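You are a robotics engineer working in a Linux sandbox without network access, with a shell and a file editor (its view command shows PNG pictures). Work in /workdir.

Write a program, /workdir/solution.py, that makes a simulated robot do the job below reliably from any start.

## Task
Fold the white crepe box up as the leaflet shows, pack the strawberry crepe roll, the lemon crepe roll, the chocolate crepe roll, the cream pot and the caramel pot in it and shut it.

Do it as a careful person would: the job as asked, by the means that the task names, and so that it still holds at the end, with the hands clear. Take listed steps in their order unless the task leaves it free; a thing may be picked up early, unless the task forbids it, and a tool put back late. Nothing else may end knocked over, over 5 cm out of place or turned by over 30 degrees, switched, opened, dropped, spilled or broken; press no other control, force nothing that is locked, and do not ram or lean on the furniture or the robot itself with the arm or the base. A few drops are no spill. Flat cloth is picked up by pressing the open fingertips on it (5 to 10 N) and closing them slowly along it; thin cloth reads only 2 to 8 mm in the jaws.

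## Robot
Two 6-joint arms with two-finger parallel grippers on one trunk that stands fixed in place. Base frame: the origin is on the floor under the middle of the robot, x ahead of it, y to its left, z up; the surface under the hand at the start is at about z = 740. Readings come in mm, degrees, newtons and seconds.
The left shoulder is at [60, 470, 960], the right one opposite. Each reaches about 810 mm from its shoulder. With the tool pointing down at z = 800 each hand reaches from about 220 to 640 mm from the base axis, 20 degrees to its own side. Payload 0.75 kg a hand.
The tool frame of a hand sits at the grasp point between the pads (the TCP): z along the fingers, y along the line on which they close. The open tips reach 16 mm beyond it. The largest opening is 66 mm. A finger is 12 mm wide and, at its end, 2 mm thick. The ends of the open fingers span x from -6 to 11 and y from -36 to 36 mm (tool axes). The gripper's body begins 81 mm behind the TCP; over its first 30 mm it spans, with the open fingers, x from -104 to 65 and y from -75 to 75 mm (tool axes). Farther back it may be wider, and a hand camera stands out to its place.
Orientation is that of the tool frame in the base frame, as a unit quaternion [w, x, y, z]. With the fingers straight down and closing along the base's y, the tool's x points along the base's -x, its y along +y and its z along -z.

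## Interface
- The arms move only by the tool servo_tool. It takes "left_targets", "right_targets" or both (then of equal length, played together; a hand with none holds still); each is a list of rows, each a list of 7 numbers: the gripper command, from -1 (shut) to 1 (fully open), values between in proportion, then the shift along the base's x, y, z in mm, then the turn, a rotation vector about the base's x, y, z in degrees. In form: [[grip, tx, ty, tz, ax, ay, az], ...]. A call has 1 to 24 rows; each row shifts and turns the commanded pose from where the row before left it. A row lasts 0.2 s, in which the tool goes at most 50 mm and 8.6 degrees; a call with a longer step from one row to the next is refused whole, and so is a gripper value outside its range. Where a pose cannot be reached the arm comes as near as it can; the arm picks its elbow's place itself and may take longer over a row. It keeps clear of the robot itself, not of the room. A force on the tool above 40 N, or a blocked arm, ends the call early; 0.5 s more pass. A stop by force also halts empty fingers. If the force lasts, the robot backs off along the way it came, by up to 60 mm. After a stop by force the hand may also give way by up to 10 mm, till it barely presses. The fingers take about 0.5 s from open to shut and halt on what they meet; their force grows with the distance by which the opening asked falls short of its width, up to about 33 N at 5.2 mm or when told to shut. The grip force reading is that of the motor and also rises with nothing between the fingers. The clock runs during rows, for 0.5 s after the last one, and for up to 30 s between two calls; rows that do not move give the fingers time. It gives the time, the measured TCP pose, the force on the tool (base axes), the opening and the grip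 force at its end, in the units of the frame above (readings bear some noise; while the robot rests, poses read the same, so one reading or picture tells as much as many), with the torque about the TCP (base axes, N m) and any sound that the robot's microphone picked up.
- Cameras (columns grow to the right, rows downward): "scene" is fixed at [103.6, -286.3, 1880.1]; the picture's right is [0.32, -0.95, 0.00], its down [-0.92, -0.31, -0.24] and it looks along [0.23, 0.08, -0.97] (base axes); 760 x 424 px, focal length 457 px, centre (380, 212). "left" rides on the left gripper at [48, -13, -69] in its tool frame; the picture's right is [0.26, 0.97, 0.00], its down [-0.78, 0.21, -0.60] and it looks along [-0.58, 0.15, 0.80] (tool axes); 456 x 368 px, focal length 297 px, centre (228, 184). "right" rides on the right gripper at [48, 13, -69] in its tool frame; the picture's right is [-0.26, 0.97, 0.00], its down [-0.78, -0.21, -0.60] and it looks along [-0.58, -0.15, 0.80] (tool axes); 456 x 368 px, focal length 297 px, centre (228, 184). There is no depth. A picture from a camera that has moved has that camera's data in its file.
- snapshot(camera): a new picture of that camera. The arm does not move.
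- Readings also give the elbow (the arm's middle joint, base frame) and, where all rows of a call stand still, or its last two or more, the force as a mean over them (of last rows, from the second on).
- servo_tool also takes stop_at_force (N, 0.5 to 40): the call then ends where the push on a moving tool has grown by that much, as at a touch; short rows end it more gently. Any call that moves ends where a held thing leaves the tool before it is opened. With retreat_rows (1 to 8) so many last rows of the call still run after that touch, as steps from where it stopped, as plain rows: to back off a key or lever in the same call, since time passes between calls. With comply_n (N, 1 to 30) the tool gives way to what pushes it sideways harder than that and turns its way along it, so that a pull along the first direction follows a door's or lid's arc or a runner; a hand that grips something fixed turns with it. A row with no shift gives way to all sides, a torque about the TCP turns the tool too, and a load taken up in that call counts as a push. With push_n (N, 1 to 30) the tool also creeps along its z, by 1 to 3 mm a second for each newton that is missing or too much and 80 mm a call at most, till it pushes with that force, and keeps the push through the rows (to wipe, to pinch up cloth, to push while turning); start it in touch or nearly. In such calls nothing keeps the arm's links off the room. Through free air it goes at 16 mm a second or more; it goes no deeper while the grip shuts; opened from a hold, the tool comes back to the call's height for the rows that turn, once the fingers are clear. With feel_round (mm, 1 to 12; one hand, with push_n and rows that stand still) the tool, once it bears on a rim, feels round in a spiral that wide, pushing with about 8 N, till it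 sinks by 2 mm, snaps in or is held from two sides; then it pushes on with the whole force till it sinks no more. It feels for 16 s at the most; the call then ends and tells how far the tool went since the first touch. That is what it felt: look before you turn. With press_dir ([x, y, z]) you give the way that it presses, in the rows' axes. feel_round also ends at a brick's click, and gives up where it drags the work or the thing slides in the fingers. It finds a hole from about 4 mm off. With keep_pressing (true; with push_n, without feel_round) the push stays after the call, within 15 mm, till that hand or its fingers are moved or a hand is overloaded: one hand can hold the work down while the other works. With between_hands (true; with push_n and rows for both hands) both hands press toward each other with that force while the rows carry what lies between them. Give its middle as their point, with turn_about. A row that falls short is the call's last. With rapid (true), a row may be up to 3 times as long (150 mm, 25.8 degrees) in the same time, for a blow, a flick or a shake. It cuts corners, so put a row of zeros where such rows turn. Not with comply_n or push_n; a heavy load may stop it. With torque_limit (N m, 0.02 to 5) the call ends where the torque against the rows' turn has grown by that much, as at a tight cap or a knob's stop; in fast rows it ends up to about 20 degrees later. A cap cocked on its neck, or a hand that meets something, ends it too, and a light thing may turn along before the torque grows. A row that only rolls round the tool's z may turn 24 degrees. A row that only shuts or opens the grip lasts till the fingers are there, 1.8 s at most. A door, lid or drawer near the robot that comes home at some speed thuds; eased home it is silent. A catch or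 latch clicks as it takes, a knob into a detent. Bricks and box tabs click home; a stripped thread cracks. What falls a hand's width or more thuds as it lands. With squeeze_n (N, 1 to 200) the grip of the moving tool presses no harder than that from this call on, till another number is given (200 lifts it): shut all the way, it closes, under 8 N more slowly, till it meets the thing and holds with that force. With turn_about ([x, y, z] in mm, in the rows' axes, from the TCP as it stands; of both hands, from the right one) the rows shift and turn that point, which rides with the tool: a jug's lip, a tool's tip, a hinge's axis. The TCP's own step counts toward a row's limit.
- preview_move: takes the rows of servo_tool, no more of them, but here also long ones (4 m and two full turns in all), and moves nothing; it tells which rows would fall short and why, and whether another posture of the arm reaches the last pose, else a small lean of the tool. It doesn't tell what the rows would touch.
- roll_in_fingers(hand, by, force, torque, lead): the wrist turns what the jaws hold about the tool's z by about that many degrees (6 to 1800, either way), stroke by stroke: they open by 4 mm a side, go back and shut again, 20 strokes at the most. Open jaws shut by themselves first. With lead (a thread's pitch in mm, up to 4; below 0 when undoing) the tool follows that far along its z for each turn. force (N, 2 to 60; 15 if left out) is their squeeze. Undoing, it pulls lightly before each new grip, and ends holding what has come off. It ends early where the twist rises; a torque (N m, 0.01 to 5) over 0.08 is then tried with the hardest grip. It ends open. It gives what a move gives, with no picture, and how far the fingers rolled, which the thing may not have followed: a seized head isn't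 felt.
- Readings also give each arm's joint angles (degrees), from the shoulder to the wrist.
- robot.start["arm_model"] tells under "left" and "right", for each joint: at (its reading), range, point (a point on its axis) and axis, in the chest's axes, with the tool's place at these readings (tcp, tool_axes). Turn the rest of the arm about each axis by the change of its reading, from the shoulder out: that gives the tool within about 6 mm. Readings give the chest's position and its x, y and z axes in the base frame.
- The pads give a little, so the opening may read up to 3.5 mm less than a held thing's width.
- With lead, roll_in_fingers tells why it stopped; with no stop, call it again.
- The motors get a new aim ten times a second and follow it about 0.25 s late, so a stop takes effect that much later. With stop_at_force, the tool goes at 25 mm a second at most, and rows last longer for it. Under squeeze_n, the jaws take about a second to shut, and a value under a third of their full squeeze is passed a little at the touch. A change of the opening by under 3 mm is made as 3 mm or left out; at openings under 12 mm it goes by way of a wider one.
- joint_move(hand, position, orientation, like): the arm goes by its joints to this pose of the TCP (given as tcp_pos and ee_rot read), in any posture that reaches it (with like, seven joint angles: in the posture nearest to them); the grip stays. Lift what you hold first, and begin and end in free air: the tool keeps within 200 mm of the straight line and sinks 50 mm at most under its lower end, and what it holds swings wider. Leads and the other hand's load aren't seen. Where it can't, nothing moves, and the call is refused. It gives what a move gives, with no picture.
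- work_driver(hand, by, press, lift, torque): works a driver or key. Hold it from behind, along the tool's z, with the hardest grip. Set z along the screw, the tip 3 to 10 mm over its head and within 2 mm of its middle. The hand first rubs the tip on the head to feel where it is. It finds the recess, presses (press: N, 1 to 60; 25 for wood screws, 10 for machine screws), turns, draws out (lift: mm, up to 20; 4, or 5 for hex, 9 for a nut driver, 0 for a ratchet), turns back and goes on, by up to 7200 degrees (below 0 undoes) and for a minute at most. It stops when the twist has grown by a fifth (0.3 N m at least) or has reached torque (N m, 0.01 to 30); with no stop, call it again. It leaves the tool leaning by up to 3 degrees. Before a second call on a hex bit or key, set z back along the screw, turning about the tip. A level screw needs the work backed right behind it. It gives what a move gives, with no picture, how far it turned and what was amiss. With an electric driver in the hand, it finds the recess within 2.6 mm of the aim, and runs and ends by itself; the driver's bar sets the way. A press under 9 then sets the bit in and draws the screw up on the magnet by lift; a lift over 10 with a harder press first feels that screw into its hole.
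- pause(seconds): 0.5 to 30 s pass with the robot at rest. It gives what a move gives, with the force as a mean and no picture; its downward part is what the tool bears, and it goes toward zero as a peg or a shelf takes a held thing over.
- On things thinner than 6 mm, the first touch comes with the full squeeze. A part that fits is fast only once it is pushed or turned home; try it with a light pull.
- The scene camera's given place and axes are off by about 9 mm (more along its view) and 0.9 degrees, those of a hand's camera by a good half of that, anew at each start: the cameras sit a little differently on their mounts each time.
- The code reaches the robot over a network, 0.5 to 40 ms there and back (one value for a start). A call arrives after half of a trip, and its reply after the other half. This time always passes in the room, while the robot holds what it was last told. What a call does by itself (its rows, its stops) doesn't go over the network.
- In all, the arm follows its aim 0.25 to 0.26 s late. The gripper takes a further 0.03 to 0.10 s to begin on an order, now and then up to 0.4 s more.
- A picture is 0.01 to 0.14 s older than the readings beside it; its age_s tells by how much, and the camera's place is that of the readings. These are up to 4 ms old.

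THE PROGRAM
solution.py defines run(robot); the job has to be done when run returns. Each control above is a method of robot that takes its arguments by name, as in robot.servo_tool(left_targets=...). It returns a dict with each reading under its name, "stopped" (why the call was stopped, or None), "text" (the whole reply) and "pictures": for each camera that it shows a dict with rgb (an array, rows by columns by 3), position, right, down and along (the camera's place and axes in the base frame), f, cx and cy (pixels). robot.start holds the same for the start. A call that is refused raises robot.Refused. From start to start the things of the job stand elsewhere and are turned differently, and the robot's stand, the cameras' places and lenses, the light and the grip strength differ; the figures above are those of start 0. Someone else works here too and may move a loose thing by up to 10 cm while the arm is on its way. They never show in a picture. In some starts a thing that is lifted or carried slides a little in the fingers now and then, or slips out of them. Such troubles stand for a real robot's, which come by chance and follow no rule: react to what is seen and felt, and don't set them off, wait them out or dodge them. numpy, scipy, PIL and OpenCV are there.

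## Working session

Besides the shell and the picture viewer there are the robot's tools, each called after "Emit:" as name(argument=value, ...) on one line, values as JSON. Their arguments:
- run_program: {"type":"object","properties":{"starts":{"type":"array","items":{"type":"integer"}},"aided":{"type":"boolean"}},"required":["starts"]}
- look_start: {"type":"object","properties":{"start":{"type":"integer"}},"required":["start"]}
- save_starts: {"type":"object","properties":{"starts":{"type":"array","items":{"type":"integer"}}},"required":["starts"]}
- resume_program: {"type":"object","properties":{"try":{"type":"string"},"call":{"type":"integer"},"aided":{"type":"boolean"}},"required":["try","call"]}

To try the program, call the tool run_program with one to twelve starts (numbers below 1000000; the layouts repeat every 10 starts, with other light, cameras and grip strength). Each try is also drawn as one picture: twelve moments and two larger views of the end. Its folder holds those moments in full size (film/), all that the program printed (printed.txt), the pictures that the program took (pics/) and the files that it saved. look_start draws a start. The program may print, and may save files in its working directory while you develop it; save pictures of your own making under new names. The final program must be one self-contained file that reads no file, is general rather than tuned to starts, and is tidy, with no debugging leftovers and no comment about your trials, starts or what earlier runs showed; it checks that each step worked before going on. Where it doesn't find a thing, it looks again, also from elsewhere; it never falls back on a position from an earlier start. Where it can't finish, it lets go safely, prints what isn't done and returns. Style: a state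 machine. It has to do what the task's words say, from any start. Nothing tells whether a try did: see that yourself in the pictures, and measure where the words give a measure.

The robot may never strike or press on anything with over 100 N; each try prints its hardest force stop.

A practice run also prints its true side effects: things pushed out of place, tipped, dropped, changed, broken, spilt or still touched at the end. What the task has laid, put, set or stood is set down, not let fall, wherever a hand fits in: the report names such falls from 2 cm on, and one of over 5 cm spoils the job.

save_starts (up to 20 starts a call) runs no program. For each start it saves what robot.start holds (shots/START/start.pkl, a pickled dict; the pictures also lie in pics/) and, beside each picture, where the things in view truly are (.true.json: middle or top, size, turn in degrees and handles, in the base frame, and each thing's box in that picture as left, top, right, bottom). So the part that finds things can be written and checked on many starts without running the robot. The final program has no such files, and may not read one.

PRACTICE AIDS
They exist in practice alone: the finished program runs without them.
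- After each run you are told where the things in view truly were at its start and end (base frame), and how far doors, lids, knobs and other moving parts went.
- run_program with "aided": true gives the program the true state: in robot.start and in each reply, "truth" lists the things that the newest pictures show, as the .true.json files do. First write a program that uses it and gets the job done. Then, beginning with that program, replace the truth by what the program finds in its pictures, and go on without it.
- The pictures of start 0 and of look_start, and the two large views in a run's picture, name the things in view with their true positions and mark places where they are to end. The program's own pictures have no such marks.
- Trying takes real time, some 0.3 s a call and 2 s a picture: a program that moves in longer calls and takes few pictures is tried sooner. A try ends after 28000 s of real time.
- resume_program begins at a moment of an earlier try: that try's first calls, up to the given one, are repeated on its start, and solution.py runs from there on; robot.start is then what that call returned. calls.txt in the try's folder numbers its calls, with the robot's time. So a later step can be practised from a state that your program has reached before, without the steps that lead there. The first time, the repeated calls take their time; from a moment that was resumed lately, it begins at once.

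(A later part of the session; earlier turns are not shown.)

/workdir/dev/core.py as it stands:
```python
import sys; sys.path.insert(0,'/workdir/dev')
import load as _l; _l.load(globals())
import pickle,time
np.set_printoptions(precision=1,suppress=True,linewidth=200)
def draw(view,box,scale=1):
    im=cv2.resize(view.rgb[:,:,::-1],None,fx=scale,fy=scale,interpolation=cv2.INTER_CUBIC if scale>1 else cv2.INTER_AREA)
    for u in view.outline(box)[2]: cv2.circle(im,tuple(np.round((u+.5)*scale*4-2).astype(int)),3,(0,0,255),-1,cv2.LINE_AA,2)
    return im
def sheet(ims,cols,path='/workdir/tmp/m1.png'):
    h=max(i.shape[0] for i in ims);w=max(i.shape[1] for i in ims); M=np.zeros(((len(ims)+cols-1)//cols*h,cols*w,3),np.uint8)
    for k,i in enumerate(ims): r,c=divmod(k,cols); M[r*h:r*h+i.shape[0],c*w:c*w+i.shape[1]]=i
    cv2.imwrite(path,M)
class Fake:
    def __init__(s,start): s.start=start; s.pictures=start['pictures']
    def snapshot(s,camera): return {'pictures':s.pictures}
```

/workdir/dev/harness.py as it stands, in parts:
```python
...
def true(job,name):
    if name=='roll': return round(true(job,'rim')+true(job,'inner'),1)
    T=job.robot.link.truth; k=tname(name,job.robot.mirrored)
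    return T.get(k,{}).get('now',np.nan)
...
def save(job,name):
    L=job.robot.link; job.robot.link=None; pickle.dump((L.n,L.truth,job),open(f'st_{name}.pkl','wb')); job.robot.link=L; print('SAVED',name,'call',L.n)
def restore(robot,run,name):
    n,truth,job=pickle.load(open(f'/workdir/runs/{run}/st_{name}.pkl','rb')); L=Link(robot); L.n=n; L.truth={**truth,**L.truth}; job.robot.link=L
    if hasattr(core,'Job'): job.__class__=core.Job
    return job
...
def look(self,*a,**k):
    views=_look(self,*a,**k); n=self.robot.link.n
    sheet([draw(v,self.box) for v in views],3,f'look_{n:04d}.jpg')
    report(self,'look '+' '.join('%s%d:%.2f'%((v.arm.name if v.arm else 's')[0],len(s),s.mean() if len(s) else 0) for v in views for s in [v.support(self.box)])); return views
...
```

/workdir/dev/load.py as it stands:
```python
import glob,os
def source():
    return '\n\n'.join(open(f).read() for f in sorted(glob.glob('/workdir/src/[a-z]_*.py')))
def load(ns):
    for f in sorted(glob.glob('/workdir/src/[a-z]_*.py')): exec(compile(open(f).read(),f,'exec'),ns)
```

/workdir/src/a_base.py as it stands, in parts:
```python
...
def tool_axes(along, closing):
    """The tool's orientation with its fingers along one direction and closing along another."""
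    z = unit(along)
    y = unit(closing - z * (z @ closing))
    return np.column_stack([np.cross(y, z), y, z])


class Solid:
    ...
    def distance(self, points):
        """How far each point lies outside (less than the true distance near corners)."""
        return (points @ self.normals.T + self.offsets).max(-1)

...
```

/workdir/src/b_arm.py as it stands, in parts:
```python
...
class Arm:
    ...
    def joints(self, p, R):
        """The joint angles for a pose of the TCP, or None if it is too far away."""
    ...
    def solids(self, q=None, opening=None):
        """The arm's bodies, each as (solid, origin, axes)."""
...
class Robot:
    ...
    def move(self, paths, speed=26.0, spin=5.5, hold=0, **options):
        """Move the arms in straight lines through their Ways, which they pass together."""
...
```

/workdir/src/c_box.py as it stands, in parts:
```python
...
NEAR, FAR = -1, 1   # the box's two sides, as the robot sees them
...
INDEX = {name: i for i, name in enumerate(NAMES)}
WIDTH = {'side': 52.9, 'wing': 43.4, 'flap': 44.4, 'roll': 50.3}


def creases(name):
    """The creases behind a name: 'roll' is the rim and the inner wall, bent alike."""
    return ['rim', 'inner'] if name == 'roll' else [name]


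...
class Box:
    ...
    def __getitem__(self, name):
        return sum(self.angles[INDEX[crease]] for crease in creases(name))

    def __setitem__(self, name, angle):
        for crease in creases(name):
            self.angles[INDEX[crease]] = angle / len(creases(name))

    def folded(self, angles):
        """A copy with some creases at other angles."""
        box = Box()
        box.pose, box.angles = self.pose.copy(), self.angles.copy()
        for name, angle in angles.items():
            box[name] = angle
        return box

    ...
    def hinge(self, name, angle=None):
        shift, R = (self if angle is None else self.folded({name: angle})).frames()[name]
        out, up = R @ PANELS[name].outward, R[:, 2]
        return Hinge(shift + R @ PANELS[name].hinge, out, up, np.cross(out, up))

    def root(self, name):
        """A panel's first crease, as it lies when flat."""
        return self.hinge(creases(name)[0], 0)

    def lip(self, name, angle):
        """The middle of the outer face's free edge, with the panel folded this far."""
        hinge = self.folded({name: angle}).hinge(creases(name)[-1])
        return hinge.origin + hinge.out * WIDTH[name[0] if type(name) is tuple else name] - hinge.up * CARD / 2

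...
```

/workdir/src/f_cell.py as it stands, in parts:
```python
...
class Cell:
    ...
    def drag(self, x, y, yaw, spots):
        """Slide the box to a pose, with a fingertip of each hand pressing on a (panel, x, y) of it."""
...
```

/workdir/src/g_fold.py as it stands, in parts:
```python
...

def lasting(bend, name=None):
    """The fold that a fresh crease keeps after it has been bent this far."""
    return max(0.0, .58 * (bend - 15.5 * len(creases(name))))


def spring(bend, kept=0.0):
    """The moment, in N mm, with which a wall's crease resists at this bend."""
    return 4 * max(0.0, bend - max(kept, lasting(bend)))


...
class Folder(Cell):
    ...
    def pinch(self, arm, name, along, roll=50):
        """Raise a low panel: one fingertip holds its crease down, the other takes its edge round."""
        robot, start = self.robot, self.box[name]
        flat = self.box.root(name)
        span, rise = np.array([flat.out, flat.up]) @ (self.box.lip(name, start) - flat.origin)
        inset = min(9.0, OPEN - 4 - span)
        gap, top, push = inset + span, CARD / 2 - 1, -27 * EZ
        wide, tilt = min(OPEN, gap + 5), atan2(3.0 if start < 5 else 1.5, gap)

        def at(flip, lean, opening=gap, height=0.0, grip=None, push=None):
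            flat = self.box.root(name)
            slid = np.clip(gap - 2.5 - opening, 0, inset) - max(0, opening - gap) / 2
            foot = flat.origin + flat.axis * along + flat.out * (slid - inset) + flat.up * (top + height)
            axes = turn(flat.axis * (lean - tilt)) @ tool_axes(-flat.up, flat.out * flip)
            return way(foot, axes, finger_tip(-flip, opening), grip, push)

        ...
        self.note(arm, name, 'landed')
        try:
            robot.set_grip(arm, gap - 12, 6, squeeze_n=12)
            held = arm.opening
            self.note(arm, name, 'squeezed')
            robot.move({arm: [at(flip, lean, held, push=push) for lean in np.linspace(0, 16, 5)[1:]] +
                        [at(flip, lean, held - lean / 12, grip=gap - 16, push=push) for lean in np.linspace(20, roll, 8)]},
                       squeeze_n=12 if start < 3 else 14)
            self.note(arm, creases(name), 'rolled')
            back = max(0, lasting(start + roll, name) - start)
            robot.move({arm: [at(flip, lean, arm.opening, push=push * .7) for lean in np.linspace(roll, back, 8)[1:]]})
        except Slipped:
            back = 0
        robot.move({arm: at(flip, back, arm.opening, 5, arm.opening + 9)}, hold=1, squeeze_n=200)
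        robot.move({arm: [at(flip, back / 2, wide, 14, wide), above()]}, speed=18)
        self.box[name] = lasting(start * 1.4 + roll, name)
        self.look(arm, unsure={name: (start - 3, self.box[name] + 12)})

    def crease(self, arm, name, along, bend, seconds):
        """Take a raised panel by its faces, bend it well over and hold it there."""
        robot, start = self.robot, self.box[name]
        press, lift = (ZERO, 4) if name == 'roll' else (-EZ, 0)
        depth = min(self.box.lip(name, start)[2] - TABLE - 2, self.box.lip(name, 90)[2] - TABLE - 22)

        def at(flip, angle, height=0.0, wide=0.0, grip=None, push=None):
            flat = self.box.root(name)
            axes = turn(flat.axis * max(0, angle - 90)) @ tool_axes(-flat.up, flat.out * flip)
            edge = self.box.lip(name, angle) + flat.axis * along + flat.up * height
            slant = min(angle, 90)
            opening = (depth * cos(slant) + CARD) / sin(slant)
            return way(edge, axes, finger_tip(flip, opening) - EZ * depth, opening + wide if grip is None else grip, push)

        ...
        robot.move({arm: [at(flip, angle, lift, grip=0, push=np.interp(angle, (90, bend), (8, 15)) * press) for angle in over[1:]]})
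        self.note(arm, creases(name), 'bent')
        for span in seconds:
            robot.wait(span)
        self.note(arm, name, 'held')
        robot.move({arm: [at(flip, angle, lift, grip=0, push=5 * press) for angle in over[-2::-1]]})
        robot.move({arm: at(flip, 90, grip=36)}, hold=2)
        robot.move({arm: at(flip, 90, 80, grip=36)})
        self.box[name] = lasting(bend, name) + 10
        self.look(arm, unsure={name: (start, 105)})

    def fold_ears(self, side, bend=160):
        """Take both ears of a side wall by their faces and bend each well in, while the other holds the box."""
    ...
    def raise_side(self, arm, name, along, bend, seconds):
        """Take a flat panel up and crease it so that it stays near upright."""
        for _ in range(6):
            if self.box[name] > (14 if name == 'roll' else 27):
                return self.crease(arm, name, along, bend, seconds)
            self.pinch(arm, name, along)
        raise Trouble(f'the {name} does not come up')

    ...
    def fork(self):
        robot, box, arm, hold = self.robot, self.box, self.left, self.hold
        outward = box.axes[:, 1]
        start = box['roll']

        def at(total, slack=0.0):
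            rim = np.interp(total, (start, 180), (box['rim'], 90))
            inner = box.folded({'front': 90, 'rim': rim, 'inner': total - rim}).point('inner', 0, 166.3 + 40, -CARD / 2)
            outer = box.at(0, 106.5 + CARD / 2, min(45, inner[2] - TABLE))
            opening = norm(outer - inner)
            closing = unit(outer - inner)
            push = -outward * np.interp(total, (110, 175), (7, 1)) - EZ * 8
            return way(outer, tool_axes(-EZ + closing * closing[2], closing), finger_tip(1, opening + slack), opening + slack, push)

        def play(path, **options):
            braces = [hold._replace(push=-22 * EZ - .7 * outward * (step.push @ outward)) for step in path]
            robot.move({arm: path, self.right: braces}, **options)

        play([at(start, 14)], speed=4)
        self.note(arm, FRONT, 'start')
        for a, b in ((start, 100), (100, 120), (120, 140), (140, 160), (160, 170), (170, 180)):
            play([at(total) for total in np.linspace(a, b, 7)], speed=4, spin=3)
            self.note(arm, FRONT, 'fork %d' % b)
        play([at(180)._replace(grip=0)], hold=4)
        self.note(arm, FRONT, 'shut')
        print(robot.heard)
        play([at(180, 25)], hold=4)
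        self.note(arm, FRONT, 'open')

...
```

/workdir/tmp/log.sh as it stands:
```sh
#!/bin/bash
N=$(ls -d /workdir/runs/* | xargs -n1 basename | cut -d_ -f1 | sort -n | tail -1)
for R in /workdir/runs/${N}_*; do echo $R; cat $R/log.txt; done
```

Emit:
resume_program(try="057_start3", call=76, aided=true)

```text
start 3: the program ran to its end; ended at 339 s after 93 calls; force stops 0; side effects: none; picture: runs/059_start3/film.png
truly, at the start (base frame, mm): white crepe box middle [446.0, 94.0, 741.0], turned -174.0 degrees; strawberry crepe roll middle [510.0, 460.0, 750.0], turned 2.0 degrees; white crepe box inside top [446.0, 93.0, 743.0], turned -174.0 degrees; lemon crepe roll middle [376.0, 347.0, 750.0], turned 18.0 degrees; chocolate crepe roll middle [641.0, -338.0, 750.0], turned 161.0 degrees; cream pot middle [482.0, -394.0, 750.0], turned 10.0 degrees; caramel pot middle [545.0, -498.0, 750.0], turned -169.0 degrees; white crepe box right side middle [319.0, 81.0, 741.0], turned to 0.0 degrees (shut 90.0, open 0.0); white crepe box right back ear middle [332.0, -51.0, 741.0], turned to 0.0 degrees (shut 90.0, open 0.0); white crepe box right lid wing middle [356.0, -181.0, 741.0], turned to 0.0 degrees (shut 90.0, open 0.0); white crepe box right front ear middle [305.0, 213.0, 741.0], turned to -0.0 degrees (shut 90.0, open 0.0); white crepe box back wall middle [460.0, -38.0, 741.0], turned to -0.0 degrees (shut 90.0, open 0.0); white crepe box front wall middle [433.0, 227.0, 741.0], turned to -0.0 degrees (shut 90.0, open 0.0); white crepe box lid middle [473.0, -166.0, 741.0], turned to 0.0 degrees (shut 90.0, open 0.0); white crepe box wall top middle [430.0, 257.0, 741.0], turned to -0.0 degrees (shut 90.0, open 0.0);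 white crepe box inner wall middle [427.0, 286.0, 741.0], turned to 0.0 degrees (shut 90.0, open 0.0)
truly, at the end (base frame, mm): white crepe box middle [368.0, 85.0, 741.0], turned -176.0 degrees; strawberry crepe roll middle [510.0, 460.0, 750.0], turned 2.0 degrees; white crepe box inside top [368.0, 83.0, 743.0], turned -176.0 degrees; lemon crepe roll middle [365.0, 379.0, 750.0], turned 2.0 degrees; chocolate crepe roll middle [641.0, -338.0, 750.0], turned 161.0 degrees; cream pot middle [482.0, -394.0, 750.0], turned 10.0 degrees; caramel pot middle [545.0, -498.0, 750.0], turned -169.0 degrees; white crepe box inner wall middle [354.0, 273.0, 756.0], turned to 31.4 degrees (shut 90.0, open 0.0); white crepe box wall top middle [356.0, 248.0, 742.0], turned to 0.9 degrees (shut 90.0, open 0.0); white crepe box front wall middle [358.0, 218.0, 742.0], turned to 0.6 degrees (shut 90.0, open 0.0); white crepe box right front ear middle [254.0, 210.0, 768.0], turned to -1.0 degrees (shut 90.0, open 0.0); white crepe box lid middle [388.0, -175.0, 741.0], turned to 0.0 degrees (shut 90.0, open 0.0); white crepe box left front ear middle [463.0, 225.0, 768.0], turned to -1.0 degrees (shut 90.0, open 0.0); white crepe box back wall middle [378.0, -48.0, 741.0], turned to -0.0 degrees (shut 90.0, open 0.0); white crepe box right back ear middle [273.0, -55.0, 768.0], turned to -1.0 degrees (shut 90.0, open 0.0); white crepe box right lid wing middle [270.0, -188.0, 742.0], turned to 0.1 degrees (shut 90.0, open 0.0)
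truly, parts that move: white crepe box right side turns from 90 (shut) to 0 (open) degrees: 0 at the start, 0 to 141.2 on the way, 84.1 at the end; white crepe box right back ear turns from 90 (shut) to 0 (open) degrees: 0 at the start, -11.3 to 0 on the way, -1 at the end; white crepe box right lid wing turns from 90 (shut) to 0 (open) degrees: 0 at the start, 0 to 0.2 on the way, 0.1 at the end; white crepe box right front ear turns from 90 (shut) to 0 (open) degrees: -0 at the start, -1 to -0 on the way, -1 at the end; white crepe box back wall turns from 90 (shut) to 0 (open) degrees: -0 at the start, -0.5 to 1 on the way, -0 at the end; white crepe box front wall turns from 90 (shut) to 0 (open) degrees: -0 at the start, -0.3 to 2.1 on the way, 0.6 at the end; white crepe box lid turns from 90 (shut) to 0 (open) degrees: 0 at the start, 0 to 0.2 on the way, 0 at the end; white crepe box wall top turns from 90 (shut) to 0 (open) degrees: -0 at the start, -1.4 to 7.1 on the way, 0.9 at the end
ABORTED
```

```bash
cd /workdir; tmp/log.sh | grep -vE "squeezed" | cut -c1-200
```

```text
/workdir/runs/059_start3
[78 t119] look l119:0.85 box [422.   96.2   1.1] [422.0, 97.0, 741.0] -179.0  sN=73/71 feN=0/-1 beN=-0/-1
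[84] closed l at [314.  171.6 758.1] err [-5.   5.4 -3.9] F [-5.7  5.5  2. ] ex [ 4.1 -4.9 -7.2] op 1.9 sN=90.1
[85] bent l at [331.9 169.8 752.4] err [-3.2  3.3 -1.8] F [-11.6   7.3  11.9] ex [  4.3  -4.2 -11.1] op 2.2 sN=138.8
[87] held l at [333.  169.2 751.9] err [-2.1  2.7 -2.3] F [-2.8  1.2  9.3] ex [  3.9  -4.1 -14.1] op 1.9 sN=141.2
[91 t176] look l120:0.84 box [418.4  97.4   2.2] [419.0, 99.0, 742.0] -178.0  sN=86/84 feN=0/-1 beN=-0/-1
[99 t188] look l44:1.00 r49:1.00 box [368.9 135.7   2.8] [366.0, 138.0, 742.0] -177.0  sN=86/84 feN=0/-1 beN=-0/-1
SAVED B call 99
[101 t191] look l103:1.00 box [368.7 135.2   2.8] [366.0, 138.0, 742.0] -177.0  sN=86/84 feN=0/-1 beN=-0/-1
[106] landed l at [490.4 212.1 741.8] err [ 1.8 -1.   1.2] F [-11.6   7.1  26.4] ex [  0.5  -0.4 -24.2] op 65.3 sF=0.3
[108] rolled l at [484.  213.7 762.9] err [ 4.8  1.1 -1.5] F [ 5.3 -2.9 23.9] ex [ -7.5   3.2 -19.1] op 49.3 sF=49.2
!! 109 ['stopped in row 3 (left hand): the held thing left the tool; the commanded pose is now the measured one']
[112 t212] look l104:1.00 box [369.2 136.2   2.8] [367.0, 139.0, 741.0] -177.0  sN=86/84 feN=0/-1 beN=-0/-1 sF=21/19
[117] landed l at [483.5 216.8 741.8] err [-4.1  2.7  0.4] F [-4.8  3.9 30.7] ex [  5.1  -3.1 -20.4] op 65.9 sF=19.1
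[119] rolled l at [476.5 217.8 761.6] err [-0.9  4.2 -3.4] F [ 5.1 -3.  22.9] ex [  3.   -2.6 -25.8] op 45.1 sF=70.4
[123 t233] look l95:0.91 box [366.  135.2   2.9] [363.0, 137.0, 742.0] -177.0  sN=86/84 feN=0/-1 beN=-0/-1 sF=33/31
[125 t234] look l100:0.92 box [365.8 135.9   3.1] [363.0, 137.0, 742.0] -177.0  sN=86/84 feN=0/-1 beN=-0/-1 sF=33/31
[131] closed l at [465.2 214.5 768.2] err [1.8 1.3 0.5] F [11.  -5.4 -0.3] ex [  6.5  -4.7 -18.1] op 4.2 sF=80.4
[132] bent l at [443.8 213.7 757.1] err [ 0.6  1.5 -0.9] F [ 4.5 -3.2  7.8] ex [  7.8  -6.1 -14. ] op 3.5 sF=134.7
[133] held l at [441.8 214.3 755.2] err [-1.3  2.2 -2.9] F [ 3.  -0.9  8.9] ex [  3.   -1.8 -20. ] op 1.9 sF=140.0
[137 t281] look l116:0.82 box [367.7 135.1   3.3] [364.0, 137.0, 742.0] -177.0  sN=86/84 feN=0/-1 sF=85/83 feF=0/-1
SAVED creased call 137
[139 t285] look l68:0.87 box [367.7 136.1   3.5] [364.0, 137.0, 742.0] -177.0  sN=86/84 feN=0/-1 sF=83/83 feF=-0/-1
[144] landed l at [338.2 319.5 742.1] err [-0.2 -0.7  1.5] F [-1.  -4.2 26.2] ex [ -0.6   1.  -19.3] op 64.6 roll=-0.0
[146] rolled l at [339.  314.5 762.9] err [0.1 3.  0.6] F [-3.2  2.9 34.1] ex [ 5.3 -7.7 -9.4] op 51.8 rim=7.1 inner=45.9
[150 t307] look l63:0.98 box [368.3 134.1   3.5] [364.0, 135.0, 742.0] -177.0  rim=5/-0 inner=6/14 sN=86/84 feN=0/-1 sF=84/83 feF=-0/-1
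[155] landed l at [337.6 315.7 741.8] err [-1.3 -1.9  0.4] F [-3.1  3.2 26. ] ex [  1.5   0.6 -23. ] op 65.3 roll=15.1
[157] rolled l at [337.2 309.  762. ] err [-2.4  2.1 -2.5] F [-4.7  6.6 27.8] ex [  5.5  -6.  -11.5] op 47.4 rim=4.0 inner=65.7
[161 t328] look l64:0.96 box [369.9 128.1   3.8] [365.0, 130.0, 742.0] -176.0  rim=13/0 inner=8/24 sN=86/84 feN=0/-1 sF=83/83
[163 t329] look l66:0.89 box [369.7 128.2   3.8] [365.0, 130.0, 742.0] -176.0  rim=12/0 inner=9/24 sN=86/84 feN=0/-1 sF=83/83
[168] closed l at [341.2 292.2 779.3] err [0.3 1.2 0.1] F [-5.7  3.9  0.9] ex [ 0.3 -1.2 -1.2] op 7.4 rim=2.6 inner=37.3
!! 169 ['stopped in row 6 (left hand): the held thing left the tool; the commanded pose is now the measured one']
ame, along, bend, seconds)
           ~~~~~~~~~~~^^^^^^^^^^^^^^^^^^^^^^^^^^^^^^^^^
  File "/workdir/src/g_fold.py", line 104, in crease
    robot.move({arm: [at(flip, angle, lift, grip=0, push=np.interp(angle, (90, bend), (8, 15)) * press) for angle in over[1:]]})
    ~~~~~~~~~~^^^^^^^^^^^^^^^^^^^^^^^^^^^^^^^^^^^^^^^^^^^^^^^^^^^^^^^^^^^^^^^^^^^^^^^^^^^^^^^^^^^^^^^^^^^^^^^^^^^^^^^^^^^^^^^^^^
  File "/workdir/src/b_arm.py", line 221, in move
    self.play({arm: path + path[-1:] * hold for arm, path in steps.items()}, **options)
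    ~~~~~~~~~^^^^^^^^^^^^^^^^^^^^^^^^^^^^^^^^^^^^^^^^^^^^^^^^^^^^^^^^^^^^^^^^^^^^^^^^^^
  File "/workdir/src/b_arm.py", line 200, in play
    raise (Slipped if 'left the tool' in why else Trouble)(f'the move was stopped: {why}')
core.Slipped: the move was stopped: stopped in row 6 (left hand): the held thing left the tool; the commanded pose is now the measured one
```

```bash
cd /workdir; python3 - <<'E'
s=open('src/c_box.py').read()
s=s.replace("""'roll': 50.3}


def creases(name):
    \"\"\"The creases behind a name: 'roll' is the rim and the inner wall, bent alike.\"\"\"
    return ['rim', 'inner'] if name == 'roll' else [name]
""","""'inner': 50.3}
""")
s=s.replace("return sum(self.angles[INDEX[crease]] for crease in creases(name))","return self.angles[INDEX[name]]")
s=s.replace("""        for crease in creases(name):
            self.angles[INDEX[crease]] = angle / len(creases(name))
""","""        self.angles[INDEX[name]] = angle
""")
s=s.replace("""    def root(self, name):
        \"\"\"A panel's first crease, as it lies when flat.\"\"\"
        return self.hinge(creases(name)[0], 0)

""","")
s=s.replace("hinge = self.folded({name: angle}).hinge(creases(name)[-1])","hinge = self.hinge(name, angle)")
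open('src/c_box.py','w').write(s)
s=open('src/f_cell.py').read()
s=s.replace("creases(name)[0]","name").replace("creases(name)[-1]","name")
open('src/f_cell.py','w').write(s)
s=open('src/g_fold.py').read()
s=s.replace("self.box.root(name)","self.box.hinge(name, 0)").replace("creases(name), ","name, ")
s=s.replace("def lasting(bend, name=None):","def lasting(bend):").replace("15.5 * len(creases(name))","15.5").replace("lasting(start + roll, name)","lasting(start + roll)").replace("lasting(start * 1.4 + roll, name)","lasting(start * 1.4 + roll)").replace("lasting(bend, name)","lasting(bend)")
s=s.replace("press, lift = (ZERO, 4) if name == 'roll' else (-EZ, 0)","press = -EZ * (.6 if name == 'inner' else 1)")
s=s.replace("at(flip, angle, lift, grip=0","at(flip, angle, grip=0")
s=s.replace("(14 if name == 'roll' else 27)","(22 if name == 'inner' else 27)")
s=s.replace("start = box['roll']","start = box['rim'] + box['inner']")
open('src/g_fold.py','w').write(s)
s=open('dev/harness.py').read()
s=s.replace("    if name=='roll': return round(true(job,'rim')+true(job,'inner'),1)\n","")
open('dev/harness.py','w').write(s)
E
grep -n "creases\|'roll'" src/*.py
cat > solution.py <<'E'
import sys; sys.path.insert(0,'/workdir/dev')
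from harness import *
@experiment
def run(robot):
    j=restore(robot,'059_start3','creased'); r=j.robot; L,R=r.arms
    j.raise_side(L,'inner',-18,140,[2]); save(j,'roll')
    j.drag(372,0,0,{L:('base',0,30),R:('lid',0,-260)}); j.look(L,R,shift=10); save(j,'placed2')
    j.fold_ears(NEAR); j.fold_ears(FAR); save(j,'ears')
E
```

```text
src/c_box.py:85:    """Where the box stands and how far each of its creases is folded."""
src/c_box.py:98:        """A copy with some creases at other angles."""
src/d_sight.py:111:    """How the box's pose and its creases move its points, as in View.motions."""
```

Emit:
resume_program(try="059_start3", call=137, aided=true)

```text
start 3: the program ran to its end; ended at 381 s after 64 calls; force stops 0; side effects: takeaway right front ear is still touched; takeaway right back ear is still touched; picture: runs/060_start3/film.png
truly, at the start (base frame, mm): white crepe box middle [446.0, 94.0, 741.0], turned -174.0 degrees; strawberry crepe roll middle [510.0, 460.0, 750.0], turned 2.0 degrees; white crepe box inside top [446.0, 93.0, 743.0], turned -174.0 degrees; lemon crepe roll middle [376.0, 347.0, 750.0], turned 18.0 degrees; chocolate crepe roll middle [641.0, -338.0, 750.0], turned 161.0 degrees; cream pot middle [482.0, -394.0, 750.0], turned 10.0 degrees; caramel pot middle [545.0, -498.0, 750.0], turned -169.0 degrees; white crepe box right side middle [319.0, 81.0, 741.0], turned to 0.0 degrees (shut 90.0, open 0.0); white crepe box right back ear middle [332.0, -51.0, 741.0], turned to 0.0 degrees (shut 90.0, open 0.0); white crepe box right lid wing middle [356.0, -181.0, 741.0], turned to 0.0 degrees (shut 90.0, open 0.0); white crepe box right front ear middle [305.0, 213.0, 741.0], turned to -0.0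 degrees (shut 90.0, open 0.0); white crepe box back wall middle [460.0, -38.0, 741.0], turned to -0.0 degrees (shut 90.0, open 0.0); white crepe box front wall middle [433.0, 227.0, 741.0], turned to -0.0 degrees (shut 90.0, open 0.0); white crepe box lid middle [473.0, -166.0, 741.0], turned to 0.0 degrees (shut 90.0, open 0.0); white crepe box wall top middle [430.0, 257.0, 741.0], turned to -0.0 degrees (shut 90.0, open 0.0); white crepe box inner wall middle [427.0, 286.0, 741.0], turned to 0.0 degrees (shut 90.0, open 0.0)
truly, at the end (base frame, mm): white crepe box middle [375.0, 8.0, 742.0], turned -180.0 degrees; strawberry crepe roll middle [510.0, 460.0, 750.0], turned 2.0 degrees; white crepe box inside top [375.0, 7.0, 743.0], turned -180.0 degrees; lemon crepe roll middle [366.0, 381.0, 750.0], turned 0.0 degrees; chocolate crepe roll middle [641.0, -338.0, 750.0], turned 161.0 degrees; cream pot middle [482.0, -394.0, 750.0], turned 10.0 degrees; caramel pot middle [545.0, -498.0, 750.0], turned -169.0 degrees; white crepe box right front ear middle [271.0, 141.0, 768.0], turned to -1.9 degrees (shut 90.0, open 0.0); white crepe box right back ear middle [272.0, -124.0, 768.0], turned to 0.3 degrees (shut 90.0, open 0.0); white crepe box inner wall middle [375.0, 181.0, 768.0], turned to 73.7 degrees (shut 90.0, open 0.0); white crepe box back wall middle [376.0, -125.0, 742.0], turned to -0.1 degrees (shut 90.0, open 0.0); white crepe box front wall middle [375.0, 141.0, 742.0], turned to 0.4 degrees (shut 90.0, open 0.0); white crepe box wall top middle [375.0, 171.0, 742.0], turned to 2.6 degrees (shut 90.0, open 0.0); white crepe box right lid wing middle [258.0, -257.0, 742.0], turned to 0.1 degrees (shut 90.0, open 0.0); white crepe box right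 side middle [272.0, 8.0, 768.0], turned to 85.0 degrees (shut 90.0, open 0.0); white crepe box lid middle [376.0, -253.0, 742.0], turned to 0.1 degrees (shut 90.0, open 0.0)
truly, parts that move: white crepe box right side turns from 90 (shut) to 0 (open) degrees: 0 at the start, 0 to 141.2 on the way, 85 at the end; white crepe box right back ear turns from 90 (shut) to 0 (open) degrees: 0 at the start, -11.3 to 0.3 on the way, 0.3 at the end; white crepe box right lid wing turns from 90 (shut) to 0 (open) degrees: 0 at the start, 0 to 0.2 on the way, 0.1 at the end; white crepe box right front ear turns from 90 (shut) to 0 (open) degrees: -0 at the start, -1.9 to -0 on the way, -1.9 at the end; white crepe box back wall turns from 90 (shut) to 0 (open) degrees: -0 at the start, -0.5 to 0.9 on the way, -0.1 at the end; white crepe box front wall turns from 90 (shut) to 0 (open) degrees: -0 at the start, -0.3 to 2.1 on the way, 0.4 at the end; white crepe box lid turns from 90 (shut) to 0 (open) degrees: 0 at the start, -0.1 to 0.2 on the way, 0.1 at the end; white crepe box wall top turns from 90 (shut) to 0 (open) degrees: -0 at the start, -0.5 to 11.9 on the way, 2.6 at the end
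ABORTED
```

```bash
cd /workdir; tmp/log.sh | grep -vE "squeezed" | cut -c1-200
```

```text
/workdir/runs/060_start3
[139 t285] look l67:0.89 box [368.  136.2   3.5] [364.0, 137.0, 742.0] -177.0  sN=86/84 feN=0/-1 sF=84/83 feF=-0/-1
[144] landed l at [339.4 319.2 745.1] err [ 0.8 -2.4  4.6] F [-1.2 -2.7 37.1] ex [ -2.1   2.5 -13.9] op 63.4 inner=-0.0
[146] rolled l at [337.5 318.6 758.9] err [-1.4  2.8 -3.7] F [-1.5  1.7 27.2] ex [ 0.8 -4.  -0.4] op 41.0 inner=0.6
[150 t301] look l62:0.97 box [366.6 136.    3.7] [363.0, 137.0, 742.0] -176.0  inner=-2/1 sN=86/84 feN=0/-1 sF=83/83 feF=-0/-1
[155] landed l at [333.  321.5 741.6] err [-3.6  0.1  1. ] F [-3.1  1.9 32.1] ex [  9.5  -3.9 -28.6] op 64.0 inner=0.6
[157] rolled l at [333.6 313.  763.7] err [-3.7  1.8 -0.2] F [-6.9  5.5 31. ] ex [ 11.9  -9.3 -22.2] op 54.7 inner=46.2
[161 t321] look l63:0.98 box [368.3 134.    3.6] [364.0, 135.0, 742.0] -176.0  rim=-0/2 inner=20/20 sN=86/84 feN=0/-1 sF=84/83 feF=-0/-1
[166] landed l at [335.2 321.2 742.3] err [-3.5  3.   0.9] F [-4.2  2.6 33.4] ex [  3.9  -3.  -23.3] op 61.4 inner=20.1
[168] rolled l at [335.7 309.2 760.9] err [-3.3 -2.  -0.6] F [-5.3  3.4 29.4] ex [  8.9  -5.3 -20.5] op 44.2 inner=73.0
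[172 t341] look l63:0.95 box [368.8 133.7   3.8] [364.0, 135.0, 742.0] -176.0  inner=33/34 sN=86/84 feN=0/-1 sF=83/83
[174 t342] look l62:0.95 box [368.8 133.8   3.9] [364.0, 135.0, 742.0] -176.0  inner=33/34 sN=86/84 feN=0/-1 sF=83/83
[180] closed l at [338.5 299.4 764.5] err [-1.1  0.8 -1.6] F [-5.   3.8  1.8] ex [-0.3  0.2 -1.4] op 2.2 inner=73.9
[181] bent l at [339.3 282.9 753.7] err [-1.6  3.  -3.6] F [-3.   4.6 11.5] ex [ 2.9 -4.6  1.8] op 2.2 inner=133.1
[182] held l at [339.4 282.8 753.6] err [-1.5  3.  -3.7] F [-3.4  5.3 11.3] ex [ 3.3 -4.8 -0.3] op 2.2 inner=133.7
[186 t361] look l58:0.80 box [371.6 134.6   4.8] [366.0, 136.0, 741.0] -175.0  rim=-0/3 inner=77/74 sN=86/83 feN=0/-1 sF=85/83
SAVED roll call 186
[194 t373] look l29:0.82 r39:1.00 box [380.3   7.9   0.4] [376.0, 9.0, 741.0] -180.0  rim=-0/3 inner=77/74 sN=86/83 feN=0/-1 sF=86/83
SAVED placed2 call 194
[197 t376] look l142:0.84 r112:0.85 box [376.    7.7   0.9] [376.0, 9.0, 741.0] -180.0  rim=-0/3 inner=76/74 sN=85/83 sF=86/83
Traceback (most recent call last):
  File "/workdir/dev/harness.py", line 51, in run
    try: f(robot)
         ~^^^^^^^
  File "solution.py", line 8, in run
    j.fold_ears(NEAR); j.fold_ears(FAR); save(j,'ears')
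    ~~~~~~~~~~~^^^^^^
  File "/workdir/src/g_fold.py", line 132, in fold_ears
    robot.move({arm: [at(arm, angle) for angle in np.linspace(starts[arm], bend, 21)[1:]]}, spin=8, hold=4)
    ~~~~~~~~~~^^^^^^^^^^^^^^^^^^^^^^^^^^^^^^^^^^^^^^^^^^^^^^^^^^^^^^^^^^^^^^^^^^^^^^^^^^^^^^^^^^^^^^^^^^^^^
  File "/workdir/src/b_arm.py", line 219, in move
    raise Trouble(f'the {self.outer(arm.name)} arm does not reach {b.p.round()}')
core.Trouble: the left arm does not reach [288.  74. 795.]
```

```bash
cd /workdir; cat > tmp/t3.py <<'E'
import sys; sys.path.insert(0,'/workdir/dev')
from core import *
for bx,by in ((372,0),(372,30),(372,-30),(390,0)):
  box=Box(bx,by); box['side',NEAR]=box['side',FAR]=85
  for side in (NEAR,FAR):
    for an,name in (('left','front ear'),('right','back ear')):
        a=Arm(an); out=[]
        for flip in (1,-1):
            qs=[]
            for angle in (0,80,143,160):
                h=box.hinge((name,side),angle); rise=box.hinge(('side',side)).out
                w=way(h.origin+h.out*43+rise*9,tool_axes(-rise,flip*np.cross(h.out,rise)))
                q=a.joints(w.p,w.R); qs.append(None if q is None else (round(q[5]),round(q[2])))
            out.append(qs)
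        print(bx,by,side,an,out)
E
python3 tmp/t3.py; sed -n '/def fold_ears/,/def raise_side/p' src/g_fold.py
```

```text
372 0 -1 left [[(-25, 114), (-108, 101), (-167, 94), (177, 94)], [(155, 115), (71, 101), (12, 93), (-3, 93)]]
372 0 -1 right [[(-25, 114), (-108, 101), (-167, 94), (177, 94)], [(155, 115), (71, 101), (12, 93), (-3, 93)]]
372 0 1 left [[(-54, 63), (31, 67), (96, 48), (113, 41)], [(125, 64), (-149, 68), (-83, 48), (-66, 39)]]
372 0 1 right [[(-54, 63), (31, 67), (96, 48), (113, 41)], [(125, 64), (-149, 68), (-83, 48), (-66, 39)]]
372 30 -1 left [[(-27, 120), (-110, 108), (-169, 101), (176, 102)], [(153, 121), (69, 107), (11, 100), (-4, 100)]]
372 30 -1 right [[(-23, 107), (-107, 94), (-166, 86), (178, 86)], [(156, 109), (73, 94), (14, 85), (-2, 85)]]
372 30 1 left [[(-57, 70), (28, 74), (94, 59), (111, 53)], [(123, 71), (-152, 76), (-86, 59), (-69, 52)]]
372 30 1 right [[(-52, 54), (33, 58), (99, 32), None], [(128, 56), (-146, 60), (-81, 32), None]]
372 -30 -1 left [[(-23, 107), (-107, 94), (-166, 86), (178, 86)], [(156, 109), (73, 94), (14, 85), (-2, 85)]]
372 -30 -1 right [[(-27, 120), (-110, 108), (-169, 101), (176, 102)], [(153, 121), (69, 107), (11, 100), (-4, 100)]]
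372 -30 1 left [[(-52, 54), (33, 58), (99, 32), None], [(128, 56), (-146, 60), (-81, 32), None]]
372 -30 1 right [[(-57, 70), (28, 74), (94, 59), (111, 53)], [(123, 71), (-152, 76), (-86, 59), (-69, 52)]]
390 0 -1 left [[(-28, 112), (-111, 99), (-170, 92), (175, 92)], [(152, 113), (69, 98), (10, 90), (-5, 90)]]
390 0 -1 right [[(-28, 112), (-111, 99), (-170, 92), (175, 92)], [(152, 113), (69, 98), (10, 90), (-5, 90)]]
390 0 1 left [[(-55, 56), (30, 61), (95, 40), (112, 29)], [(124, 58), (-150, 63), (-84, 39), (-67, 26)]]
390 0 1 right [[(-55, 56), (30, 61), (95, 40), (112, 29)], [(124, 58), (-150, 63), (-84, 39), (-67, 26)]]
    def fold_ears(self, side, bend=160):
        """Take both ears of a side wall by their faces and bend each well in, while the other holds the box."""
        robot, ears = self.robot, {self.left: ('front ear', side), self.right: ('back ear', side)}
        starts = {arm: self.box[name] for arm, name in ears.items()}

        def at(arm, angle, height=0.0, grip=None):
            box = self.box.folded({('side', side): min(self.box['side', side], np.interp(angle, (0, 30), (105, 90)))})
            hinge, rise = box.hinge(ears[arm], angle), box.hinge(('side', side)).out
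            axes = tool_axes(-rise, np.cross(hinge.out, rise))
            return way(hinge.origin + hinge.out * 43 + rise * (9 + height), axes, grip=grip)

        robot.swing({arm: at(arm, starts[arm], 65, 40) for arm in ears})
        self.look(*ears, shift=3)
        robot.move({arm: at(arm, starts[arm]) for arm in ears}, speed=15)
        robot.settle(*ears)
        robot.move({arm: at(arm, starts[arm], grip=0) for arm in ears}, hold=3, squeeze_n=200)
        for arm, name in ears.items():
            robot.move({arm: [at(arm, angle) for angle in np.linspace(starts[arm], bend, 21)[1:]]}, spin=8, hold=4)
            self.note(arm, name, 'bent')
            robot.move({arm: [at(arm, angle) for angle in np.linspace(bend, lasting(bend), 11)[1:]]}, spin=8)
            self.box[name] = lasting(bend)
        robot.move({arm: at(arm, lasting(bend), grip=26) for arm in ears}, hold=2)
        robot.move({arm: at(arm, lasting(bend), 65) for arm in ears}, speed=18)
        self.look(*ears, unsure={name: (-10, 100) for name in ears.values()})

    def raise_side(self, arm, name, along, bend, seconds):
```

```bash
cd /workdir; python3 - <<'E'
import pickle
s=pickle.load(open('shots/0/start.pkl','rb'))
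print([j['range'] for j in s['arm_model']['left']['joints']] if 'joints' in s['arm_model']['left'] else s['arm_model']['left'])
E
cat >> dev/core.py <<'E'
def cloud(parts):
    out=[]
    for solid,o,A in parts:
        c=solid.corners; P=np.vstack([c]+[(c[i]*(1-t)+c[k]*t)[None] for i in range(len(c)) for k in range(i) for t in (.25,.5,.75)])
        out.append(P@A.T+o)
    return np.vstack(out)
def gap(pa,pb):
    ca,cb=cloud(pa),cloud(pb)
    return min(min(s.distance((cb-o)@A).min() for s,o,A in pa),min(s.distance((ca-o)@A).min() for s,o,A in pb))
E
cat > tmp/t3.py <<'E'
import sys; sys.path.insert(0,'/workdir/dev')
from core import *
L,R=Arm('left'),Arm('right')
for bx,by in ((372,0),):
  box=Box(bx,by); box['side',NEAR]=box['side',FAR]=85
  for side in (NEAR,FAR):
   for flip in (1,-1):
    for tilt in (-20,-10,0,10,20):
        def q(a,angle):
            name='front ear' if a is L else 'back ear'
            h=box.hinge((name,side),angle); rise=box.hinge(('side',side)).out
            w=way(h.origin+h.out*43+rise*9,tool_axes(-rise*cos(tilt)+h.out*sin(tilt),flip*np.cross(h.out,rise)))
            return a.joints(w.p,w.R)
        qs=[q(L,a) for a in (0,40,80,120,160)]
        if any(v is None for v in qs): print(side,flip,tilt,'far'); continue
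        g=[min(gap(L.solids(q(L,a),3),R.solids(q(R,b),3)) for a in (0,80,120,160)) for b in (0,84)]
        print(side,flip,tilt,[round(v[5]) for v in qs],[round(v[2]) for v in qs],[round(v[4]) for v in qs],np.round(g))
E
python3 tmp/t3.py
```

```text
{'at': [50.4, 8.2, 0.0, 77.78, -0.01, 94.88, 50.21], 'range': [[-175.0, 175.0], [-104.0, 70.0], [0.0, 0.0], [2.0, 178.0], [-175.0, 175.0], [-105.0, 126.0], [-175.0, 175.0]], 'point': [[60.0, 470.0, -48.0], [60.0, 470.0, 0.0], [60.0, 470.0, 0.0], [124.8, 391.6, 288.4], [252.0, 237.9, 302.5], [315.6, 161.0, 309.5], [314.6, 162.3, 204.7]], 'axis': [[0.0, 0.0, -1.0], [0.7705, 0.6374, 0.0], [0.0, 0.0, 0.0], [0.7705, 0.6374, 0.0], [-0.6358, 0.7687, -0.0701], [0.7705, 0.6374, 0.0001], [0.0095, -0.0117, 0.9999]], 'slides': [False, False, False, False, False, False, False], 'tcp': [313.8, 163.4, 109.7], 'tool_axes': [[-1.0, 0.0025, 0.0088], [0.0027, 0.9999, 0.0117], [-0.0087, 0.0117, -0.9999]]}
-1 1 -20 [-64, -104, -130, -156, 177] [128, 112, 92, 75, 70] [17, 40, 61, 76, 81] [37.  7.]
-1 1 -10 [-36, -85, -121, -152, 177] [121, 111, 97, 86, 83] [28, 40, 53, 63, 65] [31. 14.]
-1 1 0 [-25, -68, -108, -146, 177] [114, 109, 101, 96, 94] [41, 43, 47, 49, 50] [26. 22.]
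-1 1 10 [-20, -55, -93, -135, 177] [106, 105, 105, 104, 104] [53, 49, 43, 37, 35] [24. 30.]
-1 1 20 [-17, -46, -76, -114, 175] [97, 102, 107, 112, 113] [66, 57, 43, 27, 19] [-8. 14.]
-1 -1 -20 [114, 76, 50, 24, -3] [129, 113, 91, 74, 68] [17, 40, 61, 77, 81] [ 15. -21.]
-1 -1 -10 [143, 94, 59, 27, -3] [122, 111, 97, 85, 81] [27, 40, 53, 63, 66] [ 23. -24.]
-1 -1 0 [155, 111, 71, 33, -3] [115, 109, 101, 95, 93] [40, 43, 47, 50, 51] [ 23. -14.]
-1 -1 10 [160, 124, 86, 44, -3] [107, 106, 104, 103, 103] [53, 49, 43, 38, 35] [29. -2.]
-1 -1 20 [163, 134, 104, 64, -5] [98, 102, 107, 111, 112] [65, 57, 43, 28, 20] [ 6. 13.]
1 1 -20 far
1 1 -10 [-62, -15, 36, 80, 117] [72, 82, 78, 61, 25] [62, 52, 56, 70, 94] [31. 14.]
1 1 0 [-54, -12, 31, 73, 113] [63, 69, 67, 57, 41] [71, 69, 70, 74, 82] [26. 22.]
1 1 10 [-50, -11, 29, 68, 107] [52, 53, 52, 51, 50] [83, 86, 85, 80, 74] [24. 30.]
1 1 20 [-48, -10, 29, 64, 99] [37, 25, 30, 44, 57] [96, 108, 103, 87, 68] [-8. 14.]
1 -1 -20 far
1 -1 -10 [118, 165, -144, -100, -63] [73, 84, 80, 62, 21] [61, 52, 55, 70, 96] [ 23. -24.]
1 -1 0 [125, 168, -149, -107, -66] [64, 71, 68, 58, 39] [71, 68, 69, 74, 83] [ 23. -14.]
1 -1 10 [130, 169, -151, -112, -72] [54, 55, 54, 52, 49] [82, 85, 84, 80, 74] [27. -2.]
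1 -1 20 [132, 170, -151, -116, -80] [39, 31, 34, 45, 56] [95, 105, 102, 87, 69] [18. 13.]
```

```bash
cd /workdir; python3 - <<'E'
s=open('src/g_fold.py').read()
s=s.replace("""            axes = tool_axes(-rise, np.cross(hinge.out, rise))
            return way(hinge.origin + hinge.out * 43 + rise * (9 + height), axes, grip=grip)""","""            axes = tool_axes(hinge.out * sin(10) - rise * cos(10), side * np.cross(hinge.out, rise))
            return way(hinge.origin + hinge.out * 45 + rise * (8 + height), axes, grip=grip)""")
s=s.replace("np.linspace(bend, lasting(bend), 11)[1:]]}, spin=8)","np.linspace(bend, 72, 12)[1:]]}, spin=8)")
s=s.replace("robot.move({arm: at(arm, lasting(bend), grip=26) for arm in ears}, hold=2)\n        robot.move({arm: at(arm, lasting(bend), 65) for arm in ears}, speed=18)","robot.move({arm: at(arm, 78, grip=30) for arm in ears}, hold=2)\n        robot.move({arm: at(arm, 78, 65) for arm in ears}, speed=18)")
open('src/g_fold.py','w').write(s)
E
cat > solution.py <<'E'
import sys; sys.path.insert(0,'/workdir/dev')
from harness import *
@experiment
def run(robot):
    j=restore(robot,'060_start3','placed2'); r=j.robot; L,R=r.arms
    j.fold_ears(NEAR); j.fold_ears(FAR); save(j,'ears')
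E
```

```text
(no output)
```

Emit:
resume_program(try="060_start3", call=194, aided=true)

```text
start 3: the program ran to its end; ended at 429 s after 30 calls; force stops 0; side effects: none; picture: runs/061_start3/film.png
truly, at the start (base frame, mm): white crepe box middle [446.0, 94.0, 741.0], turned -174.0 degrees; strawberry crepe roll middle [510.0, 460.0, 750.0], turned 2.0 degrees; white crepe box inside top [446.0, 93.0, 743.0], turned -174.0 degrees; lemon crepe roll middle [376.0, 347.0, 750.0], turned 18.0 degrees; chocolate crepe roll middle [641.0, -338.0, 750.0], turned 161.0 degrees; cream pot middle [482.0, -394.0, 750.0], turned 10.0 degrees; caramel pot middle [545.0, -498.0, 750.0], turned -169.0 degrees; white crepe box right side middle [319.0, 81.0, 741.0], turned to 0.0 degrees (shut 90.0, open 0.0); white crepe box right back ear middle [332.0, -51.0, 741.0], turned to 0.0 degrees (shut 90.0, open 0.0); white crepe box right lid wing middle [356.0, -181.0, 741.0], turned to 0.0 degrees (shut 90.0, open 0.0); white crepe box right front ear middle [305.0, 213.0, 741.0], turned to -0.0 degrees (shut 90.0, open 0.0); white crepe box back wall middle [460.0, -38.0, 741.0], turned to -0.0 degrees (shut 90.0, open 0.0); white crepe box front wall middle [433.0, 227.0, 741.0], turned to -0.0 degrees (shut 90.0, open 0.0); white crepe box lid middle [473.0, -166.0, 741.0], turned to 0.0 degrees (shut 90.0, open 0.0); white crepe box wall top middle [430.0, 257.0, 741.0], turned to -0.0 degrees (shut 90.0, open 0.0); white crepe box inner wall middle [427.0, 286.0, 741.0], turned to 0.0 degrees (shut 90.0, open 0.0)
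truly, at the end (base frame, mm): white crepe box middle [382.0, 6.0, 741.0], turned 179.0 degrees; strawberry crepe roll middle [510.0, 460.0, 750.0], turned 2.0 degrees; white crepe box inside top [382.0, 4.0, 743.0], turned 179.0 degrees; lemon crepe roll middle [366.0, 381.0, 750.0], turned 0.0 degrees; chocolate crepe roll middle [641.0, -338.0, 750.0], turned 161.0 degrees; cream pot middle [484.0, -394.0, 750.0], turned 9.0 degrees; caramel pot middle [545.0, -498.0, 750.0], turned -169.0 degrees; white crepe box left back ear middle [457.0, -108.0, 771.0], turned to 70.5 degrees (shut 90.0, open 0.0); white crepe box left front ear middle [461.0, 116.0, 771.0], turned to 73.2 degrees (shut 90.0, open 0.0); white crepe box inner wall middle [386.0, 179.0, 768.0], turned to 73.7 degrees (shut 90.0, open 0.0); white crepe box back wall middle [380.0, -127.0, 741.0], turned to 0.0 degrees (shut 90.0, open 0.0); white crepe box front wall middle [385.0, 139.0, 742.0], turned to 0.4 degrees (shut 90.0, open 0.0); white crepe box left side middle [487.0, 4.0, 768.0], turned to 83.6 degrees (shut 90.0, open 0.0); white crepe box wall top middle [386.0, 169.0, 742.0], turned to 2.6 degrees (shut 90.0, open 0.0); white crepe box right back ear middle [304.0, -104.0, 771.0], turned to 73.5 degrees (shut 90.0, open 0.0); white crepe box right front ear middle [308.0, 121.0, 771.0], turned to 70.4 degrees (shut 90.0, open 0.0)
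truly, parts that move: white crepe box right side turns from 90 (shut) to 0 (open) degrees: 0 at the start, 0 to 83.8 on the way, 83.8 at the end; white crepe box right back ear turns from 90 (shut) to 0 (open) degrees: 0 at the start, -1 to 158.4 on the way, 73.5 at the end; white crepe box right lid wing turns from 90 (shut) to 0 (open) degrees: 0 at the start, 0 to 0.2 on the way, 0.1 at the end; white crepe box right front ear turns from 90 (shut) to 0 (open) degrees: -0 at the start, -1 to 155.9 on the way, 70.4 at the end; white crepe box back wall turns from 90 (shut) to 0 (open) degrees: -0 at the start, -0.4 to 0.6 on the way, 0 at the end; white crepe box front wall turns from 90 (shut) to 0 (open) degrees: -0 at the start, -0.3 to 2.1 on the way, 0.4 at the end; white crepe box lid turns from 90 (shut) to 0 (open) degrees: 0 at the start, -0.1 to 0.1 on the way, -0 at the end; white crepe box wall top turns from 90 (shut) to 0 (open) degrees: -0 at the start, -0.5 to 11.9 on the way, 2.6 at the end
```

```bash
cd /workdir; tmp/log.sh | grep -vE "squeezed" | cut -c1-200
```

```text
/workdir/runs/061_start3
[197 t377] look l33:0.75 r75:0.90 box [378.    6.    0.4] [376.0, 9.0, 741.0] -180.0  rim=-0/3 inner=78/74 sN=84/83 sF=86/83
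[202] bent l at [295.1  68.5 777.9] err [7.5 2.4 0. ] F [0.  5.2 4.9] ex [-7.7  9.8  3.7] op 1.9 feN=155.9
[204] bent r at [293.9 -56.6 777.7] err [ 5.3 -1.1 -0.2] F [1.6 0.4 1.3] ex [-2.8 -2.4 -0.7] op 1.9 beN=158.4
[209 t400] look l69:0.72 r32:0.72 box [379.8   4.2  -0.5] [377.0, 5.0, 741.0] 179.0  rim=-0/3 inner=76/74 sN=87/84 feN=1/70 beN=67/74 sF=86/83
[212 t405] look l77:0.73 r75:0.81 box [383.3   2.3  -0.4] [377.0, 5.0, 741.0] 179.0  rim=-0/3 inner=78/74 sN=87/84 feN=1/70 beN=67/74 sF=85/83
[217] bent l at [474.6  61.2 779.1] err [ 1.7 -1.2  1.4] F [-14.5  12.3   3.8] ex [ 36.7 -36.1 -45.4] op 1.9 feF=158.5
[219] bent r at [469.  -56.5 778.5] err [-3.1  2.8  0.9] F [-12.5  -9.1   1.5] ex [  7.    6.2 -12.4] op 1.9 beF=157.8
[224 t429] look l59:0.90 r28:0.78 box [385.2   4.5  -1.2] [382.0, 6.0, 741.0] 179.0  rim=-0/3 inner=76/74 sN=87/84 feN=1/70 beN=67/74 sF=84/84 feF=72/73 beF=72/70
SAVED ears call 224
```

```bash
cd /workdir; python3 - <<'E'
import cv2,numpy as np
R='runs/061_start3/'
ims=[cv2.imread(R+f'look_{n:04d}.jpg')[:,:912] for n in (197,209,224)]
cv2.imwrite('tmp/m1.png',np.vstack(ims))
E
```

```text
(no output)
```

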